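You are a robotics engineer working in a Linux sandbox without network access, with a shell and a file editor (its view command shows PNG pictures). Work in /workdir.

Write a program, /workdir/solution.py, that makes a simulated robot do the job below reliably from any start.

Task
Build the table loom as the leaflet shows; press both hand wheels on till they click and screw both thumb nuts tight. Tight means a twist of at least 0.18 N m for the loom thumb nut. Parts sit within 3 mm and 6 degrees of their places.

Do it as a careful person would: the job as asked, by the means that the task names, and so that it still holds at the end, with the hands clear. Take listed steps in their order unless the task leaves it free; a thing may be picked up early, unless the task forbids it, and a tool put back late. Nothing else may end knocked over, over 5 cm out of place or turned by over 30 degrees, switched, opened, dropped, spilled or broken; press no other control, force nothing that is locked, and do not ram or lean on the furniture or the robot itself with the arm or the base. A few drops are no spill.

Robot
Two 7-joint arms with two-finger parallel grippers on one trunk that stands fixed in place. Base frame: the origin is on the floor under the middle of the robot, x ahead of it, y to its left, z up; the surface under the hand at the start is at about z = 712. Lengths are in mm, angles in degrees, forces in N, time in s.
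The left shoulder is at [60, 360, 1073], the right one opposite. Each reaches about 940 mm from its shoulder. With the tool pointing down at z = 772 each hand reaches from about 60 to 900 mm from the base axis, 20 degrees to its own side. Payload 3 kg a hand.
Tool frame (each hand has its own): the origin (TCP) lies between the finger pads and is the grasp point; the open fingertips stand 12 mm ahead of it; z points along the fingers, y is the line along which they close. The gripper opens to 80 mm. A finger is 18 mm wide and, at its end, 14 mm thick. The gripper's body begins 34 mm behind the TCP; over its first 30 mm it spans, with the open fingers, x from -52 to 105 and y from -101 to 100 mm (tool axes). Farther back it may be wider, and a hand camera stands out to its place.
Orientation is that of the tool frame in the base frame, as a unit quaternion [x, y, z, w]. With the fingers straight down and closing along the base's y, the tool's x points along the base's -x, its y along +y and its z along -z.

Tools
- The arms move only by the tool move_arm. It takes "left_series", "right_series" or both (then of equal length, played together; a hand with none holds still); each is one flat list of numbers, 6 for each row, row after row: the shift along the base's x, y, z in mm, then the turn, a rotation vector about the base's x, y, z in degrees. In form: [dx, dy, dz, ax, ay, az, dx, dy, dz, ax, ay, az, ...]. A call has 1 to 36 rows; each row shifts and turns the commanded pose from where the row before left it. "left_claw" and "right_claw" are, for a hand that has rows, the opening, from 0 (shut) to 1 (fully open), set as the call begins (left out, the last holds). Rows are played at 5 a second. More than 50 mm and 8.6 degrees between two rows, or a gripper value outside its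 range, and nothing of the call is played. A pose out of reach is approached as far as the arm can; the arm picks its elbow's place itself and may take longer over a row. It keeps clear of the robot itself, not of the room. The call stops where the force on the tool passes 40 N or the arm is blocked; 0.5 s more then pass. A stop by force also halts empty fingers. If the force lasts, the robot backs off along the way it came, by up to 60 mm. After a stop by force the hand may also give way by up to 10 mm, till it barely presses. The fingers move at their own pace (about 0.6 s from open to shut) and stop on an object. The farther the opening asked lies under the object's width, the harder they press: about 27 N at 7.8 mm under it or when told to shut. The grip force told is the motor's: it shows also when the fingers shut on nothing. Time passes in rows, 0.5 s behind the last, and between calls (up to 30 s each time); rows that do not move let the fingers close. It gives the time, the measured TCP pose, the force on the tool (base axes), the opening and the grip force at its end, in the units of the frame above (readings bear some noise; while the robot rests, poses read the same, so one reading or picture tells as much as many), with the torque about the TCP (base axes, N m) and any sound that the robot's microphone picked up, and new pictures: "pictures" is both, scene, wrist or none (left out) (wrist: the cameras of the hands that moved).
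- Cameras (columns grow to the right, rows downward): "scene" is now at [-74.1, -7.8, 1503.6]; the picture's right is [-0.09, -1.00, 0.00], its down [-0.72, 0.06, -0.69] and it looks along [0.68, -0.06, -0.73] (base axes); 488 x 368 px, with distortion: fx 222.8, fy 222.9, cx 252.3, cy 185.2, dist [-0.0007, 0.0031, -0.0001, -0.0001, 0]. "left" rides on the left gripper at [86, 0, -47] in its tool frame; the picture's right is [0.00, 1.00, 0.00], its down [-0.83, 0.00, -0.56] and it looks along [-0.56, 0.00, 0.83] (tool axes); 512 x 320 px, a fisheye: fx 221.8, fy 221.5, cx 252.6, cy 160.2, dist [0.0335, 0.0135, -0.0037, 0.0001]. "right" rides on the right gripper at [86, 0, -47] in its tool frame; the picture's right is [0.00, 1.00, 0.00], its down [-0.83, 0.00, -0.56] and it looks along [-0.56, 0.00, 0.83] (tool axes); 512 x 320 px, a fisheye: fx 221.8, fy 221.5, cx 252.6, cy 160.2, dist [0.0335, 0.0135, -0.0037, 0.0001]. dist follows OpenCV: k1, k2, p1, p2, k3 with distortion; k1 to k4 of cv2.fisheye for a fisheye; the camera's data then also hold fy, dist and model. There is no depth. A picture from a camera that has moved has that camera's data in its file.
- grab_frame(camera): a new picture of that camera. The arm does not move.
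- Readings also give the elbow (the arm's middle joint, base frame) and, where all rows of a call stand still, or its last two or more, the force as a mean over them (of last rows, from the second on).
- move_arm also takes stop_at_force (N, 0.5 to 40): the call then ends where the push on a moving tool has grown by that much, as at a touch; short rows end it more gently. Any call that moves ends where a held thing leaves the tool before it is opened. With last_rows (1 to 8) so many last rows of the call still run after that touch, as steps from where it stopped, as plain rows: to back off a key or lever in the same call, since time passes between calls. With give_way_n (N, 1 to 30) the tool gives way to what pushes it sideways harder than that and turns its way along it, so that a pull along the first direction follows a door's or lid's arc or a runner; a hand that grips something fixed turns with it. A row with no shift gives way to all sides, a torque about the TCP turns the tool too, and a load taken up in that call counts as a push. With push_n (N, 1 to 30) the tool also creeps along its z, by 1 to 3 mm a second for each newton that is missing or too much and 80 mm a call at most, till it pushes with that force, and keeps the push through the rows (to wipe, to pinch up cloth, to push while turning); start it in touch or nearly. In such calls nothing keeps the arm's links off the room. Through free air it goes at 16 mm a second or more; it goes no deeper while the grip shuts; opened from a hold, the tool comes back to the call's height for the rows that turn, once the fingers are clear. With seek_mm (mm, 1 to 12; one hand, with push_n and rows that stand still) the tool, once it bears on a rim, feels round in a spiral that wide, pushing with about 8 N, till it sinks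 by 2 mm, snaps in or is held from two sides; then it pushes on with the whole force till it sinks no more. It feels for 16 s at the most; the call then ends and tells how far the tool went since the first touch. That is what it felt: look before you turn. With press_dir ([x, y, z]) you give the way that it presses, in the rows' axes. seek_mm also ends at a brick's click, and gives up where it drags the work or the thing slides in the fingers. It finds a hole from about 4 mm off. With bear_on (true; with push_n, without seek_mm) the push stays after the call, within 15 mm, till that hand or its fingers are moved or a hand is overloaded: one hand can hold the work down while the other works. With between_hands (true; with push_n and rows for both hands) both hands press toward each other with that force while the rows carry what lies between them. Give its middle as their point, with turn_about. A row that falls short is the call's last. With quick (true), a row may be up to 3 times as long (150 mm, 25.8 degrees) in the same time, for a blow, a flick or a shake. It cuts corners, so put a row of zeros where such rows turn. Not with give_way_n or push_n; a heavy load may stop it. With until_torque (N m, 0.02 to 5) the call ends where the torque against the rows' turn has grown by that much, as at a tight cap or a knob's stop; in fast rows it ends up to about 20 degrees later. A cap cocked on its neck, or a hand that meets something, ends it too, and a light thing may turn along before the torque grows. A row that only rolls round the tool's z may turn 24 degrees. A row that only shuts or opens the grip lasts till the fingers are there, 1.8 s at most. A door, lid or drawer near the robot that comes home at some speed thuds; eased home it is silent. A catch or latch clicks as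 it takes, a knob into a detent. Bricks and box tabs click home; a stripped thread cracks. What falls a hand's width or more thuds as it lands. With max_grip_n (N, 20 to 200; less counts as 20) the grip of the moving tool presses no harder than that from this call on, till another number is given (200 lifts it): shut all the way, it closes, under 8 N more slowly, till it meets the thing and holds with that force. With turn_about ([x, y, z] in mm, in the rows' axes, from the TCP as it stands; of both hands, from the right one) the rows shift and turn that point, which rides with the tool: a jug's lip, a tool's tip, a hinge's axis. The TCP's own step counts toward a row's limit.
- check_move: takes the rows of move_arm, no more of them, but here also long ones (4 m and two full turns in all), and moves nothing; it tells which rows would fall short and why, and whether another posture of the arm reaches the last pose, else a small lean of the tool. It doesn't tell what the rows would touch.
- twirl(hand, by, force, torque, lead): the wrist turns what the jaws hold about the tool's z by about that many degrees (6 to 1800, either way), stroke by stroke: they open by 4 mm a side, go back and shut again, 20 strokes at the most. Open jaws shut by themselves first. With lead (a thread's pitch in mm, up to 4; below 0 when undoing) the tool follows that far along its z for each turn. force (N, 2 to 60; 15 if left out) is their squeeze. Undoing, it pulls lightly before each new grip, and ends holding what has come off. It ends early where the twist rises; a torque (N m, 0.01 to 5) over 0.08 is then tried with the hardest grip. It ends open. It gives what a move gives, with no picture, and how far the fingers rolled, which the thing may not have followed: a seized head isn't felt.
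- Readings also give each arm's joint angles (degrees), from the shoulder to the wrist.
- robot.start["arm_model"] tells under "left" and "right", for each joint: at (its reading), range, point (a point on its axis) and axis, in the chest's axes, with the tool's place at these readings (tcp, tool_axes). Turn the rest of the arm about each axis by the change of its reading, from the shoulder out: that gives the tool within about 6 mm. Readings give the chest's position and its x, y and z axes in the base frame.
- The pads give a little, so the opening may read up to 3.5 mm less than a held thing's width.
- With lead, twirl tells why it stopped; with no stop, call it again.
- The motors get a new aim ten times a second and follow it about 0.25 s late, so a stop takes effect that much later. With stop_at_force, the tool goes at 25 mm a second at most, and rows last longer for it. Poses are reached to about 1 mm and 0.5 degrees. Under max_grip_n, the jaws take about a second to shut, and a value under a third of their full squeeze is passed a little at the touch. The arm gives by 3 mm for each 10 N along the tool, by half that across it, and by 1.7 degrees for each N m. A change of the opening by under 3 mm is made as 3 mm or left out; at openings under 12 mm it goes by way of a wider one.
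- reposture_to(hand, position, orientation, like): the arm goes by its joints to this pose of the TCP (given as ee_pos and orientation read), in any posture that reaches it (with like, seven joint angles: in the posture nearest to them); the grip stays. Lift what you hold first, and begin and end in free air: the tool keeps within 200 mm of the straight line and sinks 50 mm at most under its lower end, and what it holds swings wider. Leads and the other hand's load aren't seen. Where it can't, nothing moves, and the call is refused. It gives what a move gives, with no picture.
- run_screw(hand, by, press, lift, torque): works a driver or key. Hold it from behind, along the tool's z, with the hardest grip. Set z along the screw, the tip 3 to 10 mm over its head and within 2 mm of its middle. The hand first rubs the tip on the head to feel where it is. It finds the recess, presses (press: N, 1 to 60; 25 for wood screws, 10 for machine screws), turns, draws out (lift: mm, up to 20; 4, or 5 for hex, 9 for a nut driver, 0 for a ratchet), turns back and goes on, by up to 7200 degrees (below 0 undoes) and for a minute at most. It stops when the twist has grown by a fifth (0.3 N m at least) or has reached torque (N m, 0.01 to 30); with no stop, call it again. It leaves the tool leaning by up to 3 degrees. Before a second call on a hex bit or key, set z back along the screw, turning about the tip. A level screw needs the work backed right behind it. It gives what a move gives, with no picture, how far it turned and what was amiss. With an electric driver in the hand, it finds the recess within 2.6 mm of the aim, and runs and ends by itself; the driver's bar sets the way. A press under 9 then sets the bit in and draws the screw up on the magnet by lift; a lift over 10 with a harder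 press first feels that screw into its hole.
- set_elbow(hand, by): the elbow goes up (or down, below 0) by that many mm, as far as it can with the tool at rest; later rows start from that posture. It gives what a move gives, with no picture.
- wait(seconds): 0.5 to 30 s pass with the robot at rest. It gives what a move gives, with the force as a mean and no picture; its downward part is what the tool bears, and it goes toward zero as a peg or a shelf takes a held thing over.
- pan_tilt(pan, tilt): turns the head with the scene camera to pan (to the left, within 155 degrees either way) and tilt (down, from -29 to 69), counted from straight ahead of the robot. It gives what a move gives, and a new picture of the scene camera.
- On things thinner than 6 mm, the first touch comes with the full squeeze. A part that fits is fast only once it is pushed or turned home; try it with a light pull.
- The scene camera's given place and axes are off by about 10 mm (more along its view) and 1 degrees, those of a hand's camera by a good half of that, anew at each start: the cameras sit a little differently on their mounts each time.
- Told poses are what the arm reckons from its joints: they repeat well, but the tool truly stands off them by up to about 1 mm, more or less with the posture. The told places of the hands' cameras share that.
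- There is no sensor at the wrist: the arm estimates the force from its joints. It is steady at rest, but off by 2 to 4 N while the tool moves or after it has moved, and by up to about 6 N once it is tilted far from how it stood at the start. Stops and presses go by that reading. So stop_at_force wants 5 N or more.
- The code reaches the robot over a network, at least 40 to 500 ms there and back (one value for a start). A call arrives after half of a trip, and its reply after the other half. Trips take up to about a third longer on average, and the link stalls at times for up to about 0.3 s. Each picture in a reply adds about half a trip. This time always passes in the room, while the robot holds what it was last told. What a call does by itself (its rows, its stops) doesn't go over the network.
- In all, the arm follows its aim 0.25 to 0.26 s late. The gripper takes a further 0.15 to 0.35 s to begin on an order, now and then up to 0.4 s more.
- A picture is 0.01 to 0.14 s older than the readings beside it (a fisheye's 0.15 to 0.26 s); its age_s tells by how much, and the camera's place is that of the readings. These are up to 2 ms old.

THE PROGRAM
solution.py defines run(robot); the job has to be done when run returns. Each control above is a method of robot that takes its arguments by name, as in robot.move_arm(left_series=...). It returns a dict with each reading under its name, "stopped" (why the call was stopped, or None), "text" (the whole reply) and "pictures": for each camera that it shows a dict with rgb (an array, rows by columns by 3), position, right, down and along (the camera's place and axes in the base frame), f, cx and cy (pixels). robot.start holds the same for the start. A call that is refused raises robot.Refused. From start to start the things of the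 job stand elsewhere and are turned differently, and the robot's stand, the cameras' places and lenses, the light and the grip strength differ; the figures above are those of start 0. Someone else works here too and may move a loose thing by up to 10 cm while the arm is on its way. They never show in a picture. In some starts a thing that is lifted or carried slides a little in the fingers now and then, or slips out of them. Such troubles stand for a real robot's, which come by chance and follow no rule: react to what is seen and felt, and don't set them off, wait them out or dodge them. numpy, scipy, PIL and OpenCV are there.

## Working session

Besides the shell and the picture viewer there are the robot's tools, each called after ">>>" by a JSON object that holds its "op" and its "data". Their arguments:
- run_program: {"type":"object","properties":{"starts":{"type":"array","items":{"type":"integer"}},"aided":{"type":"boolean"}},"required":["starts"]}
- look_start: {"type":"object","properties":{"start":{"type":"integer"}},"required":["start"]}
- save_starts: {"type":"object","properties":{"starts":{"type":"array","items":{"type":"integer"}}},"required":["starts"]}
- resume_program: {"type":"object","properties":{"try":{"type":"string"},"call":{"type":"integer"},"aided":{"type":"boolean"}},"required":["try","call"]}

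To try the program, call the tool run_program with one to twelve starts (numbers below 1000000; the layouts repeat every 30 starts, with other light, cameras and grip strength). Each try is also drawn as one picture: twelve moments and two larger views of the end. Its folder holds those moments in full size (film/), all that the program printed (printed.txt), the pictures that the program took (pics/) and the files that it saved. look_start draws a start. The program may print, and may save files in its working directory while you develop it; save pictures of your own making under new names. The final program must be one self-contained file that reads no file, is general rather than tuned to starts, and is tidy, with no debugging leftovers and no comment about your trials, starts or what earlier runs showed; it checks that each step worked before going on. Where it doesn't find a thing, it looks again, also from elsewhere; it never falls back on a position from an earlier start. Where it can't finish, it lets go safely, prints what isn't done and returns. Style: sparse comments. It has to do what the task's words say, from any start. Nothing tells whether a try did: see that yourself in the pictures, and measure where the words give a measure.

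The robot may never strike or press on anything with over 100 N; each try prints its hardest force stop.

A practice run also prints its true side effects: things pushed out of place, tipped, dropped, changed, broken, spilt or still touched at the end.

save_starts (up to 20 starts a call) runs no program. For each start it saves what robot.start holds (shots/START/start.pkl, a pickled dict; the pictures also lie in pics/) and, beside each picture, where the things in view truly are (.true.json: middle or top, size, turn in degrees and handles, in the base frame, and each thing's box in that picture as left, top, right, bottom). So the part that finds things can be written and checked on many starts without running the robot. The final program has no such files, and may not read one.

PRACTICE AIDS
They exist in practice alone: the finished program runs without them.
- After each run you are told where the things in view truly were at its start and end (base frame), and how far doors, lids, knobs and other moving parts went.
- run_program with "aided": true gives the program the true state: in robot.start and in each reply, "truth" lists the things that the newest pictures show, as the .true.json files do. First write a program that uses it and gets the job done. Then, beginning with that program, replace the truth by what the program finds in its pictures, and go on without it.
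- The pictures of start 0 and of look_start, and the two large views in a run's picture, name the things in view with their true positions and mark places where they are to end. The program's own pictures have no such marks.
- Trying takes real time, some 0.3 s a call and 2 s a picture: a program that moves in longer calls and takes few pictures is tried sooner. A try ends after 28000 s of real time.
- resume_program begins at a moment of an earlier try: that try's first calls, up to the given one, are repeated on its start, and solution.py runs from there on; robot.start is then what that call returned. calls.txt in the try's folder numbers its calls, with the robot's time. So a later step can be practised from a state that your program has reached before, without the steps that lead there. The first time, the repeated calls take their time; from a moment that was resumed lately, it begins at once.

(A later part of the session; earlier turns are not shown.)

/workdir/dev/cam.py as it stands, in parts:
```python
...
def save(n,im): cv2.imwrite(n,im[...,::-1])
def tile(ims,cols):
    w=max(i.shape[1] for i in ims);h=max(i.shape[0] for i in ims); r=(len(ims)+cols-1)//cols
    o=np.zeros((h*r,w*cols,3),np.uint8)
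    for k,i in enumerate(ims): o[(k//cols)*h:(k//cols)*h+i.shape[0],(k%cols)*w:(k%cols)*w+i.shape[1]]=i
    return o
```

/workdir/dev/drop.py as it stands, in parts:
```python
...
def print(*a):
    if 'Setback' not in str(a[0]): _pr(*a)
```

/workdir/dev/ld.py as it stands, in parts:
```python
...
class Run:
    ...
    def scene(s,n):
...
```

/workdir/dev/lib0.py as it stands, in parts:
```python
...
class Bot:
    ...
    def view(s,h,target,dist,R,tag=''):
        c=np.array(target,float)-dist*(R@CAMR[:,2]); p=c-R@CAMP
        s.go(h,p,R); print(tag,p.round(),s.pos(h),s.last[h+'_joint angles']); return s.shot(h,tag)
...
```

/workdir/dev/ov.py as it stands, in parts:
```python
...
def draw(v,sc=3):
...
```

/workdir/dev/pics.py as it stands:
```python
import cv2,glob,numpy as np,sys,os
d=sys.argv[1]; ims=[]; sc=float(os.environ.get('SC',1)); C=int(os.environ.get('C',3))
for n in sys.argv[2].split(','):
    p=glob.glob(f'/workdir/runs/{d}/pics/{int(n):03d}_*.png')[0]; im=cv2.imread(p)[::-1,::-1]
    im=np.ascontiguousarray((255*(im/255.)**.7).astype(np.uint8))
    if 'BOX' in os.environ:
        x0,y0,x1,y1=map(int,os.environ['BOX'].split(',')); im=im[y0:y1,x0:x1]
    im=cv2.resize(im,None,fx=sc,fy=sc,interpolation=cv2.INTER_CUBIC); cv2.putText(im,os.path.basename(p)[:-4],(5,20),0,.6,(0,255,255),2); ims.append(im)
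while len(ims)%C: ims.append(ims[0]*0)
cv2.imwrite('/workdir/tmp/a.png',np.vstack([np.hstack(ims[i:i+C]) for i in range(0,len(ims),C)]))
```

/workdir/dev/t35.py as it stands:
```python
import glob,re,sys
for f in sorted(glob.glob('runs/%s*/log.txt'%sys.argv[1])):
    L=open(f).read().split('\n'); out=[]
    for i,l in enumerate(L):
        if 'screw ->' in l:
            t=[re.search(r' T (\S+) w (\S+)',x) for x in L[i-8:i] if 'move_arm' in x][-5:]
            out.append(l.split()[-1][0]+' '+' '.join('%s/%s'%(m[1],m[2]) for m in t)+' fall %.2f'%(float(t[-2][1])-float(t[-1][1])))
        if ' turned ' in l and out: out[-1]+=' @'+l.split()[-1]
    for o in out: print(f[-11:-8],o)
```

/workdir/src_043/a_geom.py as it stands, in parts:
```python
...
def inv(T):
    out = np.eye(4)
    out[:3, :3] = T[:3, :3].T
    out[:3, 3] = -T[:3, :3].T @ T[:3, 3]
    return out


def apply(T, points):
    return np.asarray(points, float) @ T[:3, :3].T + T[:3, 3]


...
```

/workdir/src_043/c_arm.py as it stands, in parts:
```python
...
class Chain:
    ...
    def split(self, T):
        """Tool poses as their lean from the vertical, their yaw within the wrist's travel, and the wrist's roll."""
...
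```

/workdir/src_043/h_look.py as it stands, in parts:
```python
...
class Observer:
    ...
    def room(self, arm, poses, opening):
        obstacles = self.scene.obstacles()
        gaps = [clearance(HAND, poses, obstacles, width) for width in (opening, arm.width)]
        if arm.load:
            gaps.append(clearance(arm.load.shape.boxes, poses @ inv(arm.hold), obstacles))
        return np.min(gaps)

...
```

```bash
cd /workdir && cat src/h_look.py; sed -n 1,82p src/b_parts.py
```

```text
# ---------------------------------------------------------------- getting about and looking

TABLE_HEIGHT = 712.0
# What the left hand looks at for an overview, and from where: x, y, yaw, tilt, distance. The right one mirrors it.
OVERVIEW = [(-60, 340, 0, 12, 250), (-60, 230, -75, 52, 265), (-70, 270, 60, 45, 265), (50, 190, 10, 25, 245),
            (-100, 90, 0, 10, 225), (70, 40, -20, 50, 270), (20, 20, -90, 28, 225), (-130, 110, -150, 30, 245)]
PLAIN, LIKELY, SEEN, GLIMPSED = 1.15, 0.8, 0.7, 0.38
ROOM = 14.0
STUD_HOLD = 120.0


def raised(T, z):
    return shift(0, 0, max(z - T[2, 3], 0)) @ T


class Observer:
    """Moves the hands through free air and keeps the scene true to what their cameras see."""

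    def __init__(self, robot):
        self.link = Link(robot)
        self.arms = [Arm(self.link, name) for name in ("left", "right")]
        self.scene = Scene(np.eye(4), self.arms)
        self.askew, self.looks = False, None

    def room(self, arm, poses, opening):
        obstacles = self.scene.obstacles()
        gaps = [clearance(HAND, poses, obstacles, width) for width in (opening, arm.width)]
        if arm.load:
            gaps.append(clearance(arm.load.shape.boxes, poses @ inv(arm.hold), obstacles))
        return np.min(gaps)

    def glide(self, arm, *goals, **options):
        goal = goals[-1]
        if norm(step(arm.aim, goal)) < 0.4 and options.get("opening") is None:
            return
        for way in (goals, [goal]):
            stopped = arm.go(*way, **options)
            self.check_load(arm)
            if not stopped and not arm.misses(goal):
                # Each move lands a little off, so the aim is only trimmed toward the reading.
                arm.aim = stepped(goal, 0.2 * step(goal, arm.pose))
                return
            arm.aim = arm.pose
            if stopped:
                break
        self.scene.failures.append((arm, goal))
        arm.cramped = True
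        raise Trouble(f"the {arm.name} hand did not get through: {stopped or 'out of reach'}")

    def unwind(self, arm):
        """Takes an arm that has wound itself up back to its plain posture."""
        here, home = arm.chain.solve([arm.pose, arm.home])[0]
        limit, arm.cramped = 35 if arm.cramped else np.inf if arm.load else 110, False
        if np.abs(arm.reading("joint angles") - here).max() > limit:
            above = raised(arm.aim, arm.home[2, 3])
            for goal in above, shift(step(above, arm.home)[:3] / 2) @ above:
                arm.go(goal, pace=25)
                self.check_load(arm)
            self.link.call("reposture_to", hand=arm.name, position=arm.home[:3, 3].tolist(), like=home.tolist(),
                           orientation=Rotation.from_matrix(arm.home[:3, :3]).as_quat().tolist())
            arm.aim = arm.pose
            self.check_load(arm)

    def check_load(self, arm):
        thing = arm.load
        if thing and (arm.width < 2.5 or "left the" in (self.link.state["stopped"] or "")):
            thing.pose, arm.load, self.askew = arm.pose @ inv(arm.hold), None, True
            self.lose(thing)
        if thing and arm.width < 0.6 * arm.gripped:
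            if thing.kind == "side" and arm.width < 8:
                arm.hold = arm.first_hold = shift(0, 0, STUD_HOLD - arm.hold[2, 3]) @ arm.hold
            arm.gripped, arm.slid = arm.width, True
            raise Trouble(f"the {thing.kind} has nearly slipped out")

    def lose(self, thing):
        self.scene.parts.remove(thing)
        self.scene.lost.append(thing)
        for seat in self.scene.seats:
            if seat.part is thing:
                seat.part, seat.done = None, False
        raise Trouble(f"lost the {thing.kind}")

    def crossing(self, arm, start, end):
        """Poses from start to end; the lean is taken off on the way if the wrist would come near to straight."""
        q, margin = arm.chain.solve(arm.line(start, end))
        plain = len(q) < 3 or margin.min() > 1.5 and q[:, 5].min() > 8
        return [start, end] if plain else [start, arm.chain.eased(start), arm.chain.eased(end), end]

    def make_way(self, arm):
        """Sends the other arm home; if its way is blocked, this one goes first."""
        for other in [a for a in self.arms if a is not arm and a.misses(a.home)]:
            if not attempt(self.travel, other, other.home, None, False):
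                self.travel(arm, arm.home, alone=False)
                self.travel(other, other.home, alone=False)

    def travel(self, arm, goal, opening=None, alone=True):
        """Goes up as far as needed, across and down; with `alone`, the other arm gets out of the way first."""
        if alone:
            self.make_way(arm)
        alone = not any(other.misses(other.home) for other in self.arms if other is not arm)
        if alone or arm.cramped:
            self.unwind(arm)
        for z in np.arange(min(arm.aim[2, 3], goal[2, 3]), self.scene.kit[2, 3] + 420, 15):
            way = [raised(arm.aim, z), raised(goal, z)]
            way = self.crossing(arm, *way) if alone else way
            poses = way[:1] + [T for A, B in zip(way, way[1:]) for T in arm.line(A, B, 12)]
            if self.room(arm, poses, arm.width if opening is None else opening) >= ROOM:
                break
        self.glide(arm, way[0], pace=25)
        try:
            self.glide(arm, *way[1:], opening=opening, rest=1)
        except Trouble:
            self.scene.failures += [(arm, goal)] * arm.cramped
            raise
        self.glide(arm, goal, pace=20, rest=1)

    def look(self, arm, near):
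        """A picture, by which the kit's frame is also trimmed around a point."""
        view, scene = arm.snap(), self.scene
        loom = [scene.base] + [s.part for s in scene.seats if s.done and s.kind in ("side", "bar")]
        x, y, _ = np.abs(apply(inv(scene.kit), near))
        for fixed in [loom] * int(x < 100 and y < 130) + [loom + [scene.mat] + scene.holders]:
            others = [t for t in scene.screens() if t not in fixed]
            others += [arm.load.at(arm.pose @ inv(arm.hold))] if arm.load else []
            fit = Fit([view], fixed, others, shift(near), (1.5, 1.5, 0.7, 0, 0, 0.3))
            if fit.support > 0.25 and fit.count > 150:
                scene.move_kit(fit.move)
                break
        return view

    def look_at(self, thing, taken, distances):
        for arm, pose in self.scene.viewpoints(thing, taken, distances)[:1]:
            self.travel(arm, pose, 80)
            return self.look(arm, thing.middle)
        raise Trouble(f"no view of the {thing.kind}")

    def overview(self, arm):
        views, obstacles = [], self.scene.obstacles()
        for x, y, yaw, tilt, distance in OVERVIEW:
            wish = self.scene.kit @ facing((x, arm.side * y, 0), arm.side * yaw, tilt, distance)
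            back = unit((arm.chain.point[0] - wish[:3, 3]) * (1, 1, 0))
            poses = np.array([shift(d * back + h * Z) @ wish for h in range(0, 101, 20) for d in range(0, 200, 20)])
            for pose in poses[(arm.chain.solve(poses)[1] > 5) & (clearance(HAND, poses, obstacles, 80) > ROOM)][:1]:
                self.travel(arm, pose, 80)
                views.append(arm.snap())
        return views

    def find_kit(self):
        views = [View(picture) for picture in self.link.state["pictures"].values()]
        for pan in (0, -40, 40, None):
            kit, score = find_mat(views, TABLE_HEIGHT)
            if score > 0.3:
                return kit
            if pan is not None:
                views.append(View(self.link.call("pan_tilt", pan=pan, tilt=45)["pictures"]["scene"]))
        raise Trouble("the mat with the loom's parts is not in sight")

    def survey(self):
        scene, views = self.scene, []
        scene.move_kit(self.find_kit() @ inv(scene.kit))
        for arm in self.arms:
            own = self.overview(arm)
            arm.cast = colour_cast(own)
            for view in own:
                view.cast = arm.cast
            things = [t.at(inv(scene.kit) @ t.pose) for t in [scene.mat, scene.base] + scene.standing()]
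            arm.offset, kit, support = calibrate(own, things, scene.kit)
            scene.move_kit(kit @ inv(scene.kit))
            if support < 0.2:
                raise Trouble("the loom's parts can't be made out")
            views += own
        scene.room[0].pose = scene.kit
        scene.room[1:] = bystanders(views, scene.kit, scene.standing())
        for thing in scene.parts:
            seen, mark = track(self.nearest(views, thing.middle, thing), thing, scene.screens(thing), (1.5, .7, .4, .5, .5, .7))
            thing.pose, thing.origin, thing.sure = seen.pose, seen.pose, mark > SEEN
        for kind in LOOSE:
            self.adopt(self.candidates(kind, views), SEEN)
        self.looks = Looks(views, scene)

    def nearest(self, views, point, but=None):
        clear = [v for v in views if v.sees(point[None, None], self.scene.screens(but))[1].all()]
        return sorted(clear or views, key=lambda v: norm(v.eye - point))[:3]

    def missing(self, kind):
        return sum(s.kind == kind for s in self.scene.seats) - sum(t.kind == kind for t in self.scene.parts)

    def candidates(self, kind, views, guesses=(), witnesses=1):
        """Marks and poses for further things of a kind that the views may show."""
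        scene = self.scene
        sighted = self.looks.sightings(kind, views) if self.looks else []
        if kind not in RESTS:
            sighted += [t.at(t.pose @ turn(Z, 180)) for t in sighted if kind == "beam"]
            return [home_in(self.nearest(views, t.middle), t, scene.screens()) for t in [*guesses, *sighted]]
        places = [(spot, self.nearest(views, spot)) for _, spot in spots(kind, views, scene.kit, scene.standing())]
        places = [place for place in places if len(place[1]) >= witnesses][:self.missing(kind) + 3]
        found = [identify(kind, *place, scene.kit, scene.screens())[0] for place in places]
        for t in sighted[:1] + [t for t in sighted if norm(t.middle - sighted[0].middle) > 15][:1]:
            if len(near := self.nearest(views, t.middle)) >= witnesses:
                found += tumbled(kind, t.middle, near, scene.kit, scene.screens())
        return found

    def adopt(self, found, least):
        """Adds the best of the finds to the scene, as far as things are missing; gives whether there was one."""
        parts, count = self.scene.parts, len(self.scene.parts)
        for mark, thing in sorted(found, key=lambda f: -f[0]):
            known = any(t.kind == thing.kind and norm(t.middle - thing.middle) < 15 for t in parts)
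            if mark > least and self.missing(thing.kind) and not known:
                thing.pose, thing.sure = righted(thing), False
                parts.append(thing)
        return len(parts) > count

    def search(self, kind, last=None):
        """Looks for missing things, first below where one was last, then all over the mat."""
        views, found, guesses = [], [], []
        if last:
            corners = apply(inv(self.scene.kit) @ last.pose, last.shape.corners)
            foot = np.r_[corners[:, :2].mean(0), corners[:, 2].min() - 4]
            fall = np.clip(foot, (MAT_X[0], MAT_Y[0], MAT_Z), (MAT_X[1] + 40, MAT_Y[1], MAT_Z)) - foot
            guesses = [last.at(shift(self.scene.kit[:3, :3] @ fall) @ last.pose), last.at(last.origin)]
            changes = [shift(x, 0, 0) for x in (-15, 15)] + [turn(X, a) for a in (-50, -25, 25, 50) if kind in TALL]
            guesses += [t.at(t.pose @ T) for t in guesses for T in changes]
        for k in range(4 if last else 0):
            views.append(self.look_at(guesses[0], views, (230, 280)))
            if k:
                found += self.candidates(kind, views[-3:], guesses, 2)
                if self.adopt(found, PLAIN):
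                    return
        views = [view for arm in self.arms for view in self.overview(arm)]
        if not self.adopt(found + self.candidates(kind, views, guesses), LIKELY):
            raise Trouble(f"a {kind} can't be found")

    def inspect(self, thing):
        """Looks from several sides until it is clear how the thing lies."""
        scene, views = self.scene, []
        for k in range(4):
            views.append(self.look_at(thing, views, thing.shape.radius + np.array([100, 130, 170])))
            mark, best = track(views, thing, scene.screens(thing), (1.5, 1.5, 1, 3, 3, 3))[::-1]
            found = [(mark - 0.1 - misfit(best, views, scene.kit), best)]
            if k and thing.kind in RESTS:
                found += identify(thing.kind, thing.middle, views, scene.kit, scene.screens(thing))
                if max(m for m, _ in found) < PLAIN:
                    found += tumbled(thing.kind, thing.middle, views, scene.kit, scene.screens(thing))
            mark, best = max(found, key=lambda f: f[0])
            rival = max([m for m, t in found if not alike(t, best)], default=0)
            if k and mark > SEEN:
                thing.pose = righted(best)
                if mark > rival + 0.12 or k == 3:
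                    thing.sure = True
                    return
            elif k:
                break
        self.lose(thing)

# ---------------------------------------------------------------- the kit
# The kit's frame lies in the middle of the loom base's top, x along the beams, away from their stubs.

MAT_Z, TABLE_Z = -14.0, -20.0
MAT_X, MAT_Y = (-205.0, 105.0), (-380.0, 380.0)


def tooth(x0, x1, z0, z1, lead0=2.0, lead1=2.0):
    outline = [(x0, z0), (x1, z0), (x0, z1 - 1.5 * lead0), (x0 + lead0, z1), (x1, z1 - 1.5 * lead1), (x1 - lead1, z1)]
    return np.array([(x, y, z) for x, z in outline for y in (-6, 6)], float)


def flat(outline, z):
    return np.array([(x, y, h) for x, y in outline for h in np.atleast_1d(z)], float)


def oblong(x, y, z):
    return box(x, y, (z,))[[0, 1, 3, 2]]


def boat(quarter):
    half = quarter + [(-x, y) for x, y in quarter[::-1] if x]
    return half + [(x, -y) for x, y in half[::-1] if y]


HEDDLE = Shape([box(66.2, 3, (0, 79)), box(52.4, 4.9, (0, 10.5)), box(52.4, 4.9, (68.7, 79))])
SHAPES = {
    "side": Shape([box(80, 6, (-10, 0)), box(122, 6, (0, 20)), tooth(-12.6, 12.6, 20, 102),
                   lathe(2, (102, 3), (121, 3), (123, 1.5), n=12)]
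                  + mirrored([box((19.4, 34), 6, (20, 50)), tooth(19.4, 34, 50, 102, 2, 0), tooth(34, 55.6, 20, 50, 0, 2),
                              box((55.6, 68.4), 6, (20, 36)), tooth(68.4, 93.6, 20, 50),
                              box((93.6, 106.4), 6, (20, 24)), tooth(106.4, 122, 20, 50, 2, 0)], 0)),
    "beam": Shape([lathe(0, (-43.2, 12.8), (42.2, 12.8)), lathe(0, (-52, 12), (52, 12)),
                   lathe(0, (-72.5, 6), (68, 6)), lathe(0, (-84.5, 2.5), (-82.5, 4.5), (-72, 4.5))]),
    "rod": Shape([lathe(0, (-52, 8), (52, 8)), lathe(0, (-66.3, 6), (66.3, 6))]),
    "blue heddle": HEDDLE,
    "yellow heddle": HEDDLE,
    "key": Shape([box(12.6, 6.6, (-0.6, 13)), box(5.9, 4.9, (-13, -0.6))] + mirrored([box(12.6, (6.6, 9), (-5.4, 13))], 1), 1.3),
    "wheel": Shape([lathe(0, (-7.6, 19.9), (7.6, 19.9), n=32)], 1.5, [(lathe(0, (7.8, 4.7), n=16), X)]),
    "bar": Shape([box(74, 26, 5)], marks=[(oblong(39, 12, 5), Z)]
                 + [(lathe(2, (5, 3.7), at=(x, 0, 0), n=16), Z) for x in (-60, 60)]),
    "nut": Shape([lathe(2, (-2.5, 12.4), (6.5, 12.4), n=48), lathe(2, (-6.5, 6.5), (-2.5, 6.5))], 1.5,
                 [(lathe(2, (6.5 * s, 3.2), n=16), s * Z) for s in (-1, 1)]),
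    "shuttle": Shape([flat(boat([(37.5, 0), (30.6, 6.6), (18, 10.4)]), (-8.2, 7.5))], 1.5,
                     [(flat(boat([(17, 2.2), (0, 4.8)]), 8.2), Z)]),
}
SHAPES["shuttle"].boxes = Boxes.around([box(x, y, 8) for x, y in ((21, 10.4), (30, 7.5), (36, 3))])


def posts(places, x, y, height):
    return [box(x, y, (MAT_Z + 0.6, MAT_Z + height)) + (a, b, 0) for a, b in places]


def nest_posts(xs, ys, apart, x, y, height):
    return posts([(a, b + s * apart) for a in xs for b in ys for s in (-1, 1)], x, y, height)


BASE = Shape([box(75, 125, (MAT_Z + 0.6, 0))], 3.0, [(oblong((x - 6.4, x + 6.4), 80.4, 0), Z) for x in (-60, 60)])
MAT = Shape([box(MAT_X, MAT_Y, (TABLE_Z, MAT_Z))], 6.0)
TABLE = Shape([box((-228, 600), 1000, (TABLE_Z - 40, TABLE_Z))], 500)
HOLDERS = [Shape(pieces, 2.5) for pieces in (
    nest_posts((-165, -105), (165, 225), 11.4, 5, 4.6, 13),
    nest_posts((-105, 5), (285, 345), 10.1, 12, 3.5, 9),
    nest_posts((-10, 60), (170, 225), 9.1, 8, 3.5, 12),
    nest_posts((-40, 80), (-175, -235), 10.1, 4, 3.5, 20),
    nest_posts((-40, 80), (-295, -345), 10.1, 4, 3.5, 14),
    posts([(x, y) for x in (-148, -122) for y in (-175, -235)], 3.4, 12, 8)
    + nest_posts((-135,), (-175, -235), 17.4, 9, 2.8, 5),
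    posts([(-172, -10), (-172, 70)], 18, 3, 8),
    mirrored(mirrored(posts([(80, 121.7)], 3.5, 11.7, 5) + posts([(68.2, 130)], 8.3, 3.5, 5), 0), 1),
)]

FINGER = Shape([box(9, (0, 14), (-6, 12)),
                np.vstack([box(9, (4, 14), (-6,)), box(10.5, (15, 26), (-24,))]), box(10.5, (0, 26), (-40, -24))], 9)

NESTS = ([("side", shift(-50, y, -4)) for y in (345, 285)]
         + [("beam", shift(20, y, -1)) for y in (-175, -235)]
         + [("wheel", shift(-135, y, 6)) for y in (-174.5, -234.5)]
         + [("rod", shift(20, y, -6)) for y in (-295, -345)]
         + [("yellow heddle", shift(25, 170, MAT_Z)), ("blue heddle", shift(25, 225, MAT_Z)),
            ("bar", shift(-172, 30, -1) @ turn(Z, 90))])
```

```bash
cd /workdir && N=14 W=170 ./S 043_start314; python3 dev/t35.py 043 2>&1 | tail -30 | cut -c1-200; cat dev/t49.py
```

```text
== 043_start314  232 592.1 END cpu 153
99 . r [774.9 -113.7 951.1] F [-0.3 -0.3 -0.3] T -0.05 w 0 heard: thud | stopped in row 36 (right hand): the held thing left the tool; the commanded pose is now the measu
99 !! TROUBLE lost the side
99 search side side[60.7 -1.6 183.3]
147 straighten
157 !! TROUBLE no way to take the side
161 !! TROUBLE no way to take the side
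165 !! TROUBLE no way to take the side
169 !! TROUBLE no way to take the side
173 !! TROUBLE no way to take the side
177 !! TROUBLE no way to take the side
181 !! TROUBLE no way to take the side
185 !! TROUBLE no way to take the side
189 !! TROUBLE no way to take the side
193 !! TROUBLE no way to take the side
315 T 0.16/23.4 0.27/23.4 0.43/23.4 0.66/23.5 0.13/34.5 fall 0.53 @2133
315 T 0.09/23.4 0.14/23.4 0.4/23.4 0.42/23.4 0.07/34.5 fall 0.35 @2148
316 T -0.17/23.5 0.0/23.5 0.3/23.6 0.28/24.8 -0.03/33.8 fall 0.31 @2169
316 T 0.12/23.5 0.07/23.5 0.17/23.8 0.26/24.8 -0.05/33.8 fall 0.31 @2175
317 T 0.0/34.3 0.04/24.1 0.44/24.5 0.15/24.8 0.01/34.6 fall 0.14 @2169
317 T 0.09/23.8 0.24/23.8 0.47/23.8 0.46/24.8 0.05/33.9 fall 0.41 @2160
318 T -0.06/33.5 0.02/23.6 0.39/23.6 0.19/24.8 -0.06/33.8 fall 0.25 @2157
318 T 0.01/23.6 0.25/23.6 0.24/24.0 0.32/24.8 0.04/33.8 fall 0.28 @2160
319 T 0.05/33.7 0.11/23.8 0.38/24.0 0.25/25.2 0.08/34.0 fall 0.17 @2157
319 T 0.16/23.6 0.12/23.6 0.45/23.6 0.36/24.5 0.1/34.3 fall 0.26 @2163
320 T 0.24/23.5 0.23/23.5 0.36/23.5 0.46/23.5 -0.02/33.5 fall 0.48 @2169
320 T 0.27/23.5 0.24/23.5 0.48/23.5 0.5/24.5 0.08/34.5 fall 0.42 @2160
321 T -0.45/23.5 -0.26/23.5 0.2/23.5 0.12/23.5 -0.17/34.5 fall 0.29 @2133
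321 T -0.09/34.5 0.0/23.6 0.11/23.8 -0.01/24.9 -0.21/33.9 fall 0.20 @2151
322 T 0.07/34.3 0.18/23.8 0.32/23.8 0.39/24.4 0.01/34.3 fall 0.38 @2157
322 T 0.15/23.4 0.26/23.4 0.51/23.4 0.26/24.4 -0.06/34.3 fall 0.32 @2157
323 T 0.26/23.4 0.21/23.4 0.49/23.4 0.59/23.7 0.14/33.9 fall 0.45 @2169
323 T -0.01/23.4 0.3/23.4 0.3/23.4 0.31/24.6 -0.07/34.6 fall 0.38 @2160
324 T 0.14/33.5 0.21/23.8 0.61/24.1 0.42/24.8 0.29/33.8 fall 0.13 @2157
324 T 0.12/33.5 0.18/23.8 0.49/23.8 0.39/24.5 0.08/34.6 fall 0.31 @2151
325 T 0.27/23.5 0.25/23.5 0.6/23.5 0.37/24.9 0.23/33.6 fall 0.14 @2169
325 T 0.17/23.5 0.23/23.5 0.4/23.5 0.37/24.9 0.13/33.9 fall 0.24 @2172
exec(open('/workdir/dev/ld.py').read())
def noways(pat):
    for d in sorted(glob.glob('runs/'+pat)):
        if not os.path.exists(d+'/log.txt') or not os.path.exists(d+'/snaps.pkl'): continue
        L=open(d+'/log.txt').read().split('\n'); seen=[]
        for i,l in enumerate(L):
            if 'TROUBLE no way to take' in l:
                c=[x for x in L[:i] if ' carry ' in x][-1]; kind=l.split('take the ')[1].strip()
                ins=[x for x in L[:i] if ('inspect -> '+kind in x or ' carry '+kind in x)][-1]
                p=np.array(re.search(r'\[(.*?)\]',ins)[1].split(),float)
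                if any(k==kind and norm(p-q)<10 for k,q in seen): continue
                nxt=[x for x in L[i:] if '=====' in x][:1]
                if not nxt: continue
                seen.append((kind,p)); yield d[5:],kind,p,int(nxt[0].split()[0])
def state_scene(d,n):
    R=Run(d); st=pickle.load(open(R.d+'/snaps.pkl','rb'))[1][n]; R.S[-1]=dict(state=st,arm='left'); return R.scene(-1)
if __name__=='__main__':
  for d,kind,p,n in noways(sys.argv[1]):
    sc=state_scene(d,n); T=[t for t in sc.parts if t.kind==kind]
    if not T: continue
    th=min(T,key=lambda t:norm(apply(inv(sc.kit),t.middle)-p)); th.setbacks=3; th.pose=righted(th)
    seats=[s for s in sc.seats if s.kind==kind and not s.part] or [s for s in sc.seats if s.kind==kind]
    print(d,n,kind,apply(inv(sc.kit),th.middle).round(),'up',th.pose[2,:3],'lift',clearance(th.shape.boxes,[shift(0,0,25)@th.pose],sc.obstacles(th),None,RISE).round(1),sc.pickups(th)[0].min().round(1),desc(sc.plan(th,seats),th,sc)[:60],flush=True)
```

```bash
cd /workdir && export OMP_NUM_THREADS=1 OPENBLAS_NUM_THREADS=1; ls runs/043_start314/ runs/043_start314/film | head -30; W=190 ./L 043_start314 92 160 | grep -v "^ *[0-9]* *[0-9.]* *\. " | head -60; python3 dev/t49.py 043_start314
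```

```text
runs/043_start314/:
calls.txt
film
film.png
log.txt
pics
printed.txt
snaps.pkl
solution.py

runs/043_start314/film:
00_0s.png
01_29s.png
02_53s.png
03_100s.png
04_137s.png
05_164s.png
06_208s.png
07_250s.png
08_326s.png
09_411s.png
10_485s.png
11_592s.png
93 track side (v93) mark 1.49 [-1.8 1.8 0.2 0 -0.1 0] TRUE err[-1.6 -1.0 1.4] yaw 180.0/0 tilt 0.1/0
97 put right [60.0 0 0] [0 0 17.0]
99 !! TROUBLE lost the side
99 ===== far side
99 search side side[60.7 -1.6 183.3]
99 wound right False [40.0, 49.0, -39.0, 73.0, 52.0, 70.0, 83.0] [8.0, 43.0, 10.0, 76.0, 15.0, 58.0, 98.0]
103 home_in (v101,v103) side[126.2 -3.4 -2.6] side[129.1 -0.4 4.3] mark 0.96 TRUE err[-2.2 -1.4 1.3] yaw 92.6/93 tilt 92.1/92
103 home_in (v101,v103) side[116.9 3.5 5.7] side[129.1 -0.4 4.3] mark 0.97 TRUE err[-2.2 -1.4 1.2] yaw 92.6/93 tilt 92.2/92
103 adopt -> False 0.97side[129.1 -0.4 4.3] 0.96side[129.1 -0.4 4.3] 0.52side[95.4 38.2 36.3] 0.51side[121.7 -2.1 14.8]
105 home_in (v105,v101,v103) side[127.6 -1.6 -4.0] side[129.1 0.2 4.2] mark 1.00 TRUE err[-2.1 -1.2 1.6] yaw 92.7/93 tilt 91.7/92
105 home_in (v105,v101,v103) side[131.7 13.5 -3.2] side[129.1 0.2 4.2] mark 1.00 TRUE err[-2.1 -1.2 1.6] yaw 92.7/93 tilt 91.7/92
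105 adopt -> False 1.00side[129.1 0.2 4.2] 1.00side[129.1 0.2 4.2] 0.97side[129.0 -0.1 3.8] 0.96side[129.0 -0.1 3.8]
107 home_in (v107,v105,v103) side[125.1 0.4 -4.8] side[129.2 0 3.7] mark 1.05 TRUE err[-2.1 -1.0 1.4] yaw 92.7/93 tilt 91.9/92
107 home_in (v107,v105,v103) side[129.7 0.9 10.8] side[129.2 0 3.7] mark 1.05 TRUE err[-2.1 -1.0 1.4] yaw 92.7/93 tilt 91.9/92
107 home_in (v107,v105,v103) side[134.0 11.6 2.1] side[129.2 0 3.7] mark 1.05 TRUE err[-2.1 -1.0 1.4] yaw 92.7/93 tilt 92.0/92
107 adopt -> False 1.05side[129.2 0 3.7] 1.05side[129.2 0 3.7] 1.05side[129.2 0 3.7] 1.00side[129.2 -0.2 3.9]
147 home_in (v125,v145,v147) side[124.9 -0.6 -4.1] side[129.4 -0.8 5.3] mark 0.88 TRUE err[-1.9 -1.8 3.0] yaw 92.5/93 tilt 91.4/92
147 home_in (v125,v145,v123) side[120.3 9.1 -2.3] side[129.4 -0.8 5.3] mark 0.89 TRUE err[-1.9 -1.7 3.0] yaw 92.6/93 tilt 91.2/92
147 adopt -> True 1.05side[129.2 0 3.7] 1.05side[129.2 0 3.7] 1.05side[129.2 0 3.7] 1.00side[129.2 -0.2 3.9]
147 straighten
153 carry side[129.2 0 3.7] (far side)
153 inspect side[129.2 0 3.7]
155 track side (v155) mark 1.01 [0.4 -0.2 0.3 0.1 0.1 0] TRUE err[-1.7 -1.0 1.3] yaw 92.8/93 tilt 92.1/92
157 track side (v155,v157) mark 0.96 [0.3 0.7 0.5 0 0 0] TRUE err[-1.7 -1.1 1.8] yaw 92.7/93 tilt 91.9/92
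157 inspect -> side[129.5 0.7 4.2] up[0 1.0 0]TRUE err[-1.7 -1.1 1.8] yaw 92.7/93 tilt 91.9/92
157 plan -> NONE
157 slide_heddles side[129.5 0.7 4.2]
157 !! TROUBLE no way to take the side
157 ===== far side
157 carry side[129.5 0.7 4.2] (far side)
157 inspect side[129.5 0.7 4.2]
159 track side (v159) mark 0.90 [-0.2 -0.5 -0.1 0.1 0.1 0] TRUE err[-1.9 -1.0 1.5] yaw 92.7/93 tilt 92.0/92
043_start314 157 side [129.   1.   4.] up [ 0.    1.   -0.03] lift [11.6] inf NONE
```

View /workdir/runs/043_start314/film/11_592s.png

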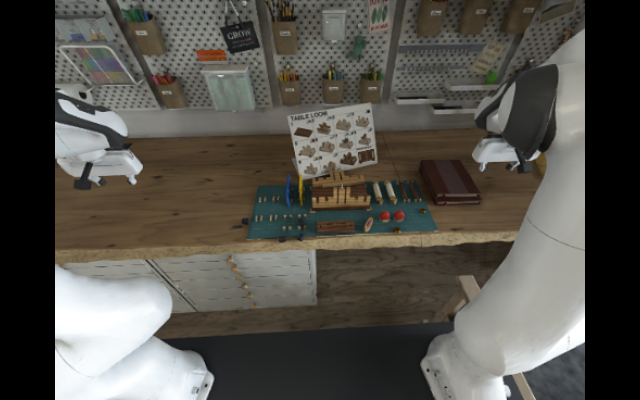

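```bash
cd /workdir && export OMP_NUM_THREADS=1 OPENBLAS_NUM_THREADS=1; SC=1.5 C=2 python3 dev/pics.py 043_start314 101,103,155,157; cat dev/t38.py | head -30; cat dev/ld.py
```

```text
import glob,re,sys
for f in sorted(glob.glob('runs/0*_start*/log.txt')):
    if int(f[5:8])<20 or int(f[5:8]) in (22,25,26,28,29,30,31,35): continue
    L=open(f).read().split('\n'); t0=None
    for i,l in enumerate(L):
        m=re.search(r'^\s*(\d+)\s+(\S+)\s+grasp ([a-z ]+)\[(.*?)\]',l)
        if m: kind=m[3]; p0=m[4]; t0=None
        m=re.search(r'^\s*(\d+)\s+(\S+)\s+(put|set_down) ',l)
        if m and t0 is None: t0=float(m[2]); n0=int(m[1])
        if 'left the tool' in l:
            n,t=l.split()[:2]; s=[x for x in L[i:i+12] if ' search ' in x][:1]; d=[x for x in L[i:i+90] if 'inspect ->' in x and kind in x][:1]
            f2=lambda s:[round(float(x)) for x in s.split()]
            print(f[5:8],f[14:-8],kind,'dt',None if t0 is None else (round(float(t)-t0,1),int(n)-n0),f2(p0)[:2],'->',f2(re.search(r'\[(.*?)\]',s[0])[1]) if s else '', '=>',*( [f2(x) for x in re.findall(r'\[(.*?)\]',d[0])[:2]] if d else []))
import os,glob,pickle,time,sys; os.chdir('/workdir')
for f in sorted(glob.glob('src/*.py'))+['dev/am.py']: exec(compile(open(f).read(),f,'exec'))
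np.set_printoptions(precision=2,suppress=True,linewidth=170)
def save(n,im): cv2.imwrite(n,np.ascontiguousarray(im[...,::-1]))
def tile(ims,cols):
    w=max(i.shape[1] for i in ims);h=max(i.shape[0] for i in ims); r=(len(ims)+cols-1)//cols
    o=np.zeros((h*r,w*cols,3),np.uint8)
    for k,i in enumerate(ims): o[(k//cols)*h:(k//cols)*h+i.shape[0],(k%cols)*w:(k%cols)*w+i.shape[1]]=i
    return o
def spose(s):
    st=s['state']; n=s['cam']; T=shift(st[n+'_ee_pos']); T[:3,:3]=Rotation.from_quat(st[n+'_orientation']).as_matrix(); return T
def mkview(s,offset=np.eye(4),cast=np.zeros(3)): return View(s,offset,cast,fingers(spose(s),s['state'][s['cam']+'_width']))
def draw(v,things,others=(),sc=2,gamma=.75,most=4000):
    im=cv2.resize((255*(v.image/255.)**gamma).astype(np.uint8),None,fx=sc,fy=sc,interpolation=cv2.INTER_CUBIC)
    if things:
        e=Edges(v,things,others,most)
        for u,r in zip((e.pixel+.5)*sc,e.rim):
            if sc>2: cv2.circle(im,(int(u[0]),int(u[1])),1,(0,255,0) if r else (255,0,255),-1)
            else: im[int(u[1]),int(u[0])]=(0,255,0) if r else (255,0,255)
    return im
def crop(v,things,others=(),sc=4,r=45,c=None):
    im=draw(v,things,others,sc); u=(v.project(things[0].middle if c is None else c)+.5)*sc
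    return cv2.getRectSubPix(im,(2*r*sc,2*r*sc),(round(float(u[0]))-.5,round(float(u[1]))-.5))[::-1,::-1]
I=np.eye(4)
def kitthings(K): return [t.at(K@t.pose) for t in [Thing('mat',I,MAT),Thing('base',I,BASE)]+[Thing('holder',I,h) for h in HOLDERS]+[Thing(k,T) for k,T in NESTS]]
def survey14(n):
    d=f'runs/014_start{n}'; cal=pickle.load(open('dev/cal14.pkl','rb')); S=pickle.load(open(d+'/shots.pkl','rb')); V=[]
    for h in('left','right'):
        v=[mkview(s,cal[d,h][0]) for s in S if s['cam']==h]; c=colour_cast(v)
        for x in v: x.cast=c
        V+=v
    tr=list({(t['name'],tuple(t['centre'])):t for s in S[1:] for t in s['truth']}.values())
    return V,stepped(cal[d,'left'][1],step(cal[d,'left'][1],cal[d,'right'][1])/2),tr
N14=(0,1,2,3,4,5,9,13,15,18,20,25)
class FakeRobot:
    def __init__(s,n): s.start=pickle.load(open(f'shots/{n}/start.pkl','rb'))
def mkarms(n=0):
    L=Link(FakeRobot(n)); return [Arm(L,'left'),Arm(L,'right')]
def desc(m,th,sc):
    if not m: return 'NONE'
    A=th.pose@m.reach; B=sc.kit@m.goal@m.hold; c=m.arm.chain
    return '%s c%.1f w%d o%d pick(l%d y%d m%d) put(l%d y%d m%d) hold%s %s'%(m.arm.name[0],m.cost,m.width,m.opening,leaning(A),c.split(A)[1],c.solve([A])[1][0],leaning(B),c.split(B)[1],c.solve([B])[1][0],m.hold[:3,3].round(),m.seat or ('stage',m.goal[:3,3].round().tolist(),round(angle(m.goal[:3,2],Z))))
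import json
class Run:
    def __init__(s,d):
        s.d='runs/'+d; s.S={x['n']:x for x in pickle.load(open(s.d+'/snaps.pkl','rb'))[0]}; s.start=int(d.split('start')[1])
        P=sorted(glob.glob(s.d+'/pics/*.png'),key=lambda f:int(os.path.basename(f).split('_')[0])); P=[p for p in P if 'scene' not in p and not os.path.basename(p).startswith('000')]
        s.P=dict(zip(sorted(s.S),P[len(P)-len(s.S):]))
    def view(s,n):
        x=s.S[n]; p=json.load(open(s.P[n][:-3]+'json')); p['rgb']=cv2.imread(s.P[n])[...,::-1]
        o,c,l,h,T,w=x['state']['arms'][x['arm']=='right']; v=View(p,o,c,fingers(T,w)); v.n=n; v.tool=T; v.width=w; v.arm=x['arm']; return v
    def scene(s,n):
        S=s.S[n]['state']; sc=Scene(S['kit'],mkarms(s.start%30)); sc.parts=[]
        for k,p,su,h in S['parts']: t=Thing(k,p); t.sure=su; t.handled=h; sc.parts.append(t)
        sc.room=[Thing(k,p,Shape(pc,500 if k=='table' else 50)) for k,p,pc in S['room']]
        for x,(i,d,p) in zip(sc.seats,S['seats']): x.part=None if i is None else sc.parts[i]; x.done=d; x.pose=p
        for a,(o,c,l,h,T,w) in zip(sc.arms,S['arms']):
            a.offset=o; a.cast=c; a.load=None if l is None else sc.parts[l]; a.hold=h; a.aim=T
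            if a.load: a.load.pose=T@inv(h)
        sc.arm=sc.arms[s.S[n]['arm']=='right']; return sc
def truekit(n): return shift(715,-110-{4:100,13:100,21:100,23:50}.get(n%30,0),732)
def survey20(d):
    R=Run(d); N=sorted(R.S); n1=N[16]; S=R.S[n1]['state']; V=[]
    for n in N[:16]:
        x=R.S[n]; p=json.load(open(R.P[n][:-3]+'json')); p['rgb']=cv2.imread(R.P[n])[...,::-1]
        k=x['arm']=='right'; o,c=S['arms'][k][:2]; T,w=x['state']['arms'][k][4:]; v=View(p,o,c,fingers(T,w)); v.n=n; V.append(v)
    return V,S['kit'],RTraceback (most recent call last):
  File "/workdir/dev/pics.py", line 4, in <module>
    p=glob.glob(f'/workdir/runs/{d}/pics/{int(n):03d}_*.png')[0]; im=cv2.imread(p)[::-1,::-1]
      ~~~~~~~~~~~~~~~~~~~~~~~~~~~~~~~~~~~~~~~~~~~~~~~~~~~~~~~^^^
IndexError: list index out of range
```

```bash
cd /workdir && export OMP_NUM_THREADS=1 OPENBLAS_NUM_THREADS=1; cat > dev/t51.py <<'E'
exec(open('/workdir/dev/t49.py').read().split("if __name__")[0])
R=Run('043_start314'); ims=[]
for n in (101,103,155,157):
    v=R.view(n); sc=R.scene(157); th=[t for t in sc.parts if t.kind=='side'][-1]
    ims.append(draw(v,[th],sc=1)[::-1,::-1])
save('tmp/a.png',tile(ims,2))
print(inv(sc.kit)@th.pose); print(apply(inv(sc.kit)@th.pose,th.shape.corners).min(0),apply(inv(sc.kit)@th.pose,th.shape.corners).max(0))
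for t in sc.room[1:]: 
    c=apply(inv(sc.kit)@t.pose,t.shape.corners); print(t.kind,c.min(0),c.max(0))
E
python3 dev/t51.py; python3 dev/t38.py | grep " side " | cut -c1-150
```

```text
[[-0.05  0.03  1.   72.79]
 [ 1.    0.    0.05 -2.71]
 [ 0.    1.   -0.03  5.54]
 [ 0.    0.    0.    1.  ]]
[  58.8  -124.58   -3.8 ] [195.67 121.53  11.92]
bystander [ 133.16 -232.88 -114.43] [571.48 276.42 270.84]
bystander [-212.43 -717.44 -114.43] [ -57.62 -382.13  270.84]
bystander [ -70.34 -622.46  -20.53] [ 185.14 -410.08   41.47]
021 41 side dt (1.9, 1) [-51, 285] -> [-302, -431, 232] =>
034 185 side dt (1.7, 1) [-50, 344] -> [-52, 344, 178] => [-49, 434, -2] [0, 1, 0]
038 9 side dt (4.4, 2) [-48, 284] -> [-60, -1, 152] =>
043 314 side dt (10.4, 2) [-48, 343] -> [61, -2, 183] => [130, 1, 4] [0, 1, 0]
043 321 side dt (2.5, 2) [-50, 284] -> [-50, 285, 122] => [-50, 285, 53] [0, 0, 1]
```

View /workdir/tmp/a.png

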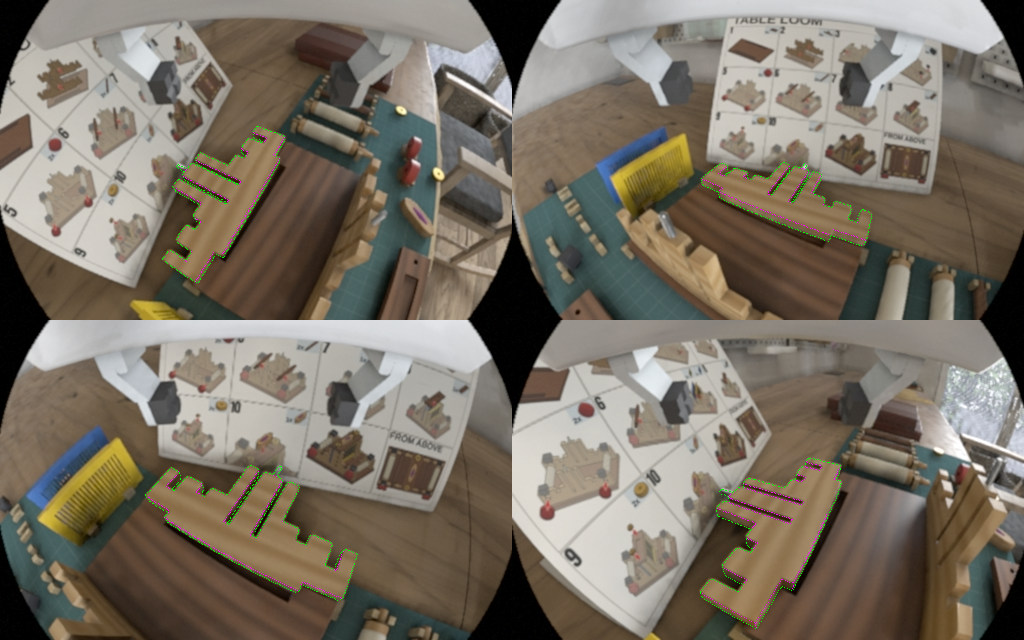

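```bash
cd /workdir && sed -n '/^class Link/,$p' src/c_arm.py; grep -n "def upright" -A6 src/*.py; grep -n "def righted" -A16 src/*.py; grep -n "^RESTS" -A8 src/*.py; grep -n "def misfit" -A16 src/*.py
```

```text
class Link:
    """The robot, with its newest readings."""

    def __init__(self, robot):
        self.robot = robot
        self.state, self.clicks = dict(robot.start), 0

    def call(self, control, **arguments):
        try:
            reply = getattr(self.robot, control)(**arguments)
        except self.robot.Refused as refusal:
            raise Trouble(f"the robot refused {control}: {refusal}")
        self.state.update(reply)
        self.clicks += bool(re.search("heard:.*(snap|click)", reply.get("text", "")))
        return reply

src/f_find.py:19:def upright(up):
src/f_find.py-20-    return turn(X, 180) if up @ Z < -0.999 else swing(up, Z)
src/f_find.py-21-
src/f_find.py-22-
src/f_find.py-23-def ground(points):
src/f_find.py-24-    """The height of the table, the mat or the base under points in the kit's frame."""
src/f_find.py-25-    x, y = points[..., 0], np.abs(points[..., 1])
src/f_find.py:210:def righted(thing):
src/f_find.py-211-    """The thing's pose rolled so that its top is up, as far as it looks the same that way."""
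src/f_find.py-212-    pace, middle = ROLLS.get(thing.kind, 360), shift(thing.shape.middle)
src/f_find.py-213-    return max((thing.pose @ middle @ turn(X, a) @ inv(middle) for a in range(0, 360, pace)), key=lambda T: T[2, 2])
src/f_find.py-214-
src/f_find.py-215-
src/f_find.py-216-def home_in(views, thing, others):
src/f_find.py-217-    """The mark and the pose of a large part whose place is only roughly known."""
src/f_find.py-218-    for spread in (8, 4, 1.5):
src/f_find.py-219-        thing, mark = track(views, thing, others, np.full(6, spread), 1500)
src/f_find.py-220-    return mark, thing
src/f_find.py-221-
src/f_find.py-222-
src/f_find.py-223-def bystanders(views, kit, things):
src/f_find.py-224-    """Blocks that stand for the leaflet, which leans back, and for books or the like beside the mat."""
src/f_find.py-225-    cell, found = 2.5, []
src/f_find.py-226-    floor = lattice(np.arange(-200, 400, cell), np.arange(-680, 680, cell), TABLE_Z + 4)
src/f_find.py:6:RESTS = {
src/f_find.py-7-    "key": [(Z, HALF), (X, FULL), (Y, FULL), (unit(X + Z), FULL), (-Z, HALF)],
src/f_find.py-8-    "nut": [(Z, [0]), (-Z, [0]), (unit(X + 1.7 * Z), range(0, 360, 45)), (X, HALF)],
src/f_find.py-9-    "shuttle": [(Z, HALF), (unit(Y + 2.5 * Z), FULL), (Y, FULL), (-Z, HALF)],
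src/f_find.py-10-    "wheel": [(Z, FULL), (X, [0]), (-X, [0])],
src/f_find.py-11-}
src/f_find.py-12-# The colours that give each kind away, how high they lie and how wide their patch is.
src/f_find.py-13-SIGNS = {"key": (("dark",), 14, 7), "nut": (("brass", "yellow"), 9, 7), "shuttle": (("purple",), 16, 4),
src/f_find.py-14-         "wheel": (("red",), 15, 9)}
src/f_find.py:91:def misfit(thing, views, kit, resting=False):
src/f_find.py-92-    """What a pose loses of its mark for reaching into the ground, hovering instead of resting or showing a wrong face."""
src/f_find.py-93-    corners = apply(inv(kit) @ thing.pose, thing.shape.corners)
src/f_find.py-94-    depth = (np.min([ground(corners + 3 * way) for way in (X, -X, Y, -Y)], 0) - corners[:, 2]).max()
src/f_find.py-95-    return 0.15 * np.clip((abs(depth) if resting else depth) - 1.2, 0, 3) + sum(wrong_face(view, thing) for view in views)
src/f_find.py-96-
src/f_find.py-97-
src/f_find.py-98-def alike(a, b):
src/f_find.py-99-    """Whether two poses of a thing fill much the same space."""
src/f_find.py-100-    p, q = (apply(t.pose, t.shape.corners) for t in (a, b))
src/f_find.py-101-    reversed_wheel = a.kind == "wheel" and a.pose[:3, 0] @ b.pose[:3, 0] < 0
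src/f_find.py-102-    return norm(p[:, None] - q).min(1).max() < 0.25 * a.shape.radius and not reversed_wheel
src/f_find.py-103-
src/f_find.py-104-
src/f_find.py-105-def identify(kind, spot, views, kit, others):
src/f_find.py-106-    """Marks and likely poses for a thing of this kind near a spot, the best first."""
src/f_find.py-107-    shape, floor = SHAPES[kind], apply(kit, Z * ground(apply(inv(kit), spot)))[2]
```

```bash
cd /workdir && sed -n '/^class Arm/,$p' src/c_arm.py | sed -n '1,105p'; sed -n '223,252p' src/f_find.py
```

```text
class Arm:
    def __init__(self, link, name):
        self.link, self.name = link, name
        chest = shift(link.state["chest position"])
        chest[:3, :3] = np.array(link.state["chest axes"]).T
        self.chain = Chain(link.state["arm_model"][name], chest)
        self.aim = self.pose
        self.side = np.sign(self.chain.point[0, 1])
        self.home = tool(self.chain.point[0] + (510, 270 * self.side, -90))
        self.offset, self.cast = np.eye(4), np.zeros(3)
        self.load = self.hold = self.first_hold = self.gripped = None
        self.slid = self.cramped = False

    def reading(self, key):
        return np.array(self.link.state[f"{self.name}_{key}"], float)

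    @property
    def pose(self):
        T = shift(self.reading("ee_pos"))
        T[:3, :3] = Rotation.from_quat(self.reading("orientation")).as_matrix()
        return T

    @property
    def width(self):
        return float(self.reading("width"))

    @property
    def force(self):
        return self.reading("wrist_force")

    @property
    def torque(self):
        return self.reading("ft_torque")[2]

    def play(self, poses, opening=None, **options):
        """Leads the aim through the poses; gives why it stopped, if it did."""
        if opening is not None:
            options[f"{self.name}_claw"] = float(np.clip(opening / 80, 0, 1))
        for k in range(0, len(poses), 36):
            leg = poses[k:k + 36]
            rows = [step(a, b) for a, b in zip([self.aim] + leg, leg)]
            options[f"{self.name}_series"] = [round(float(v), 4) for v in np.ravel(rows)]
            reply = self.link.call("move_arm", **options)
            self.aim = leg[-1]
            if reply["stopped"] or "out of reach" in reply["text"]:
                self.aim = self.pose
                return reply["stopped"]
        return None

    def line(self, A, B, pace=45.0):
        (lean_a, yaw_a, _), (lean_b, yaw_b, _) = self.chain.split(A), self.chain.split(B)
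        sweep = norm(lean_b - lean_a) + abs(yaw_b - yaw_a)
        n = max(1, int(np.ceil(max(norm(B[:3, 3] - A[:3, 3]) / pace, sweep / 8.4))))
        return [shift(A[:3, 3] + t * (B - A)[:3, 3]) @ turn(lean_a + t * (lean_b - lean_a))
                @ turn(Z, yaw_a + t * (yaw_b - yaw_a)) @ DOWN for t in np.arange(1, n + 1) / n]

    def go(self, *goals, pace=45.0, rest=0, **options):
        poses = [T for A, B in zip((self.aim,) + goals, goals) for T in self.line(A, B, pace)]
        return self.play(poses + poses[-1:] * rest, **options)

    def feel(self, goal, pace=4.0, force=TOUCH):
        """Goes straight to the goal, but stops at a touch; gives whether it did."""
        start, way = self.aim, step(self.aim, goal)
        stopped = self.go(goal, pace=pace, stop_at_force=force)
        if stopped and "on the row's line" in self.link.state["text"]:
            self.aim = stepped(start, way * (step(start, self.pose)[:3] @ way[:3]) / (way[:3] @ way[:3] + 1e-9))
        return bool(stopped)

    def misses(self, goal):
        miss = step(self.pose, goal)
        return norm(miss[:3]) > 5 or norm(miss[3:]) > 3

    def snap(self):
        picture = self.link.call("grab_frame", camera=self.name)["pictures"][self.name]
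        return View(picture, self.offset, self.cast, fingers(self.pose, self.width))

    def grip(self, opening, **options):
        self.play([self.aim], opening, **options)
        return self.width


class Link:
    """The robot, with its newest readings."""

    def __init__(self, robot):
        self.robot = robot
        self.state, self.clicks = dict(robot.start), 0

    def call(self, control, **arguments):
        try:
            reply = getattr(self.robot, control)(**arguments)
        except self.robot.Refused as refusal:
            raise Trouble(f"the robot refused {control}: {refusal}")
        self.state.update(reply)
        self.clicks += bool(re.search("heard:.*(snap|click)", reply.get("text", "")))
        return reply

def bystanders(views, kit, things):
    """Blocks that stand for the leaflet, which leans back, and for books or the like beside the mat."""
    cell, found = 2.5, []
    floor = lattice(np.arange(-200, 400, cell), np.arange(-680, 680, cell), TABLE_Z + 4)
    off_mat = ground(floor) == TABLE_Z
    for colours, lean in ((("white", "cream", "dark"), 28), (("maroon", "red", "blue"), 0)):
        share = cv2.blur(votes(views, apply(kit, floor), colours, things), (3, 3))
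        patch = cv2.morphologyEx(((share > 0.45) & off_mat).astype(np.uint8), cv2.MORPH_CLOSE, np.ones((5, 5)))
        for outline in cv2.findContours(patch, cv2.RETR_EXTERNAL, cv2.CHAIN_APPROX_NONE)[0]:
            if cv2.contourArea(outline) * cell ** 2 < 5000:
                continue
            rim = floor[outline[:, 0, 1], outline[:, 0, 0]]
            away = heading(rim.mean(0) - np.clip(rim.mean(0), (MAT_X[0], MAT_Y[0], 0), (MAT_X[1], MAT_Y[1], 0)))
            lines = []
            for yaw in np.arange(away - 35, away + 35, 0.5):
                x = apply(turn(Z, -yaw), rim)[:, 0]
                lines += [((np.abs(x - d) < 2.5).sum(), yaw, d) for d in x.min() + np.arange(0, 50, 1.0)]
            _, yaw, distance = max(lines)
            frame = turn(Z, yaw) @ shift(distance + cell, 0, TABLE_Z)
            x, y, _ = apply(inv(frame), rim).T
            ends = y[np.abs(x) < 12].min() - 3, y[np.abs(x) < 12].max() + 3
            frame = kit @ frame @ turn(Y, lean)
            wall = lattice(np.arange(56, 300, 2.0), np.linspace(*ends, 20)[4:-4], 130)[..., ::-1]
            height = 330
            for view in [] if lean else views:
                pixels, seen = view.sees(apply(frame, wall), things)
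                clear = (seen & (sample(view.mask(*colours), pixels) < 0.3)).mean(1) > 0.8
                height = wall[clear, 0, 2].min(initial=height)
            found.append(Thing("bystander", frame, Shape([box((0 if lean else -10, 200), ends, (0, height))], 50)))
    return found
```

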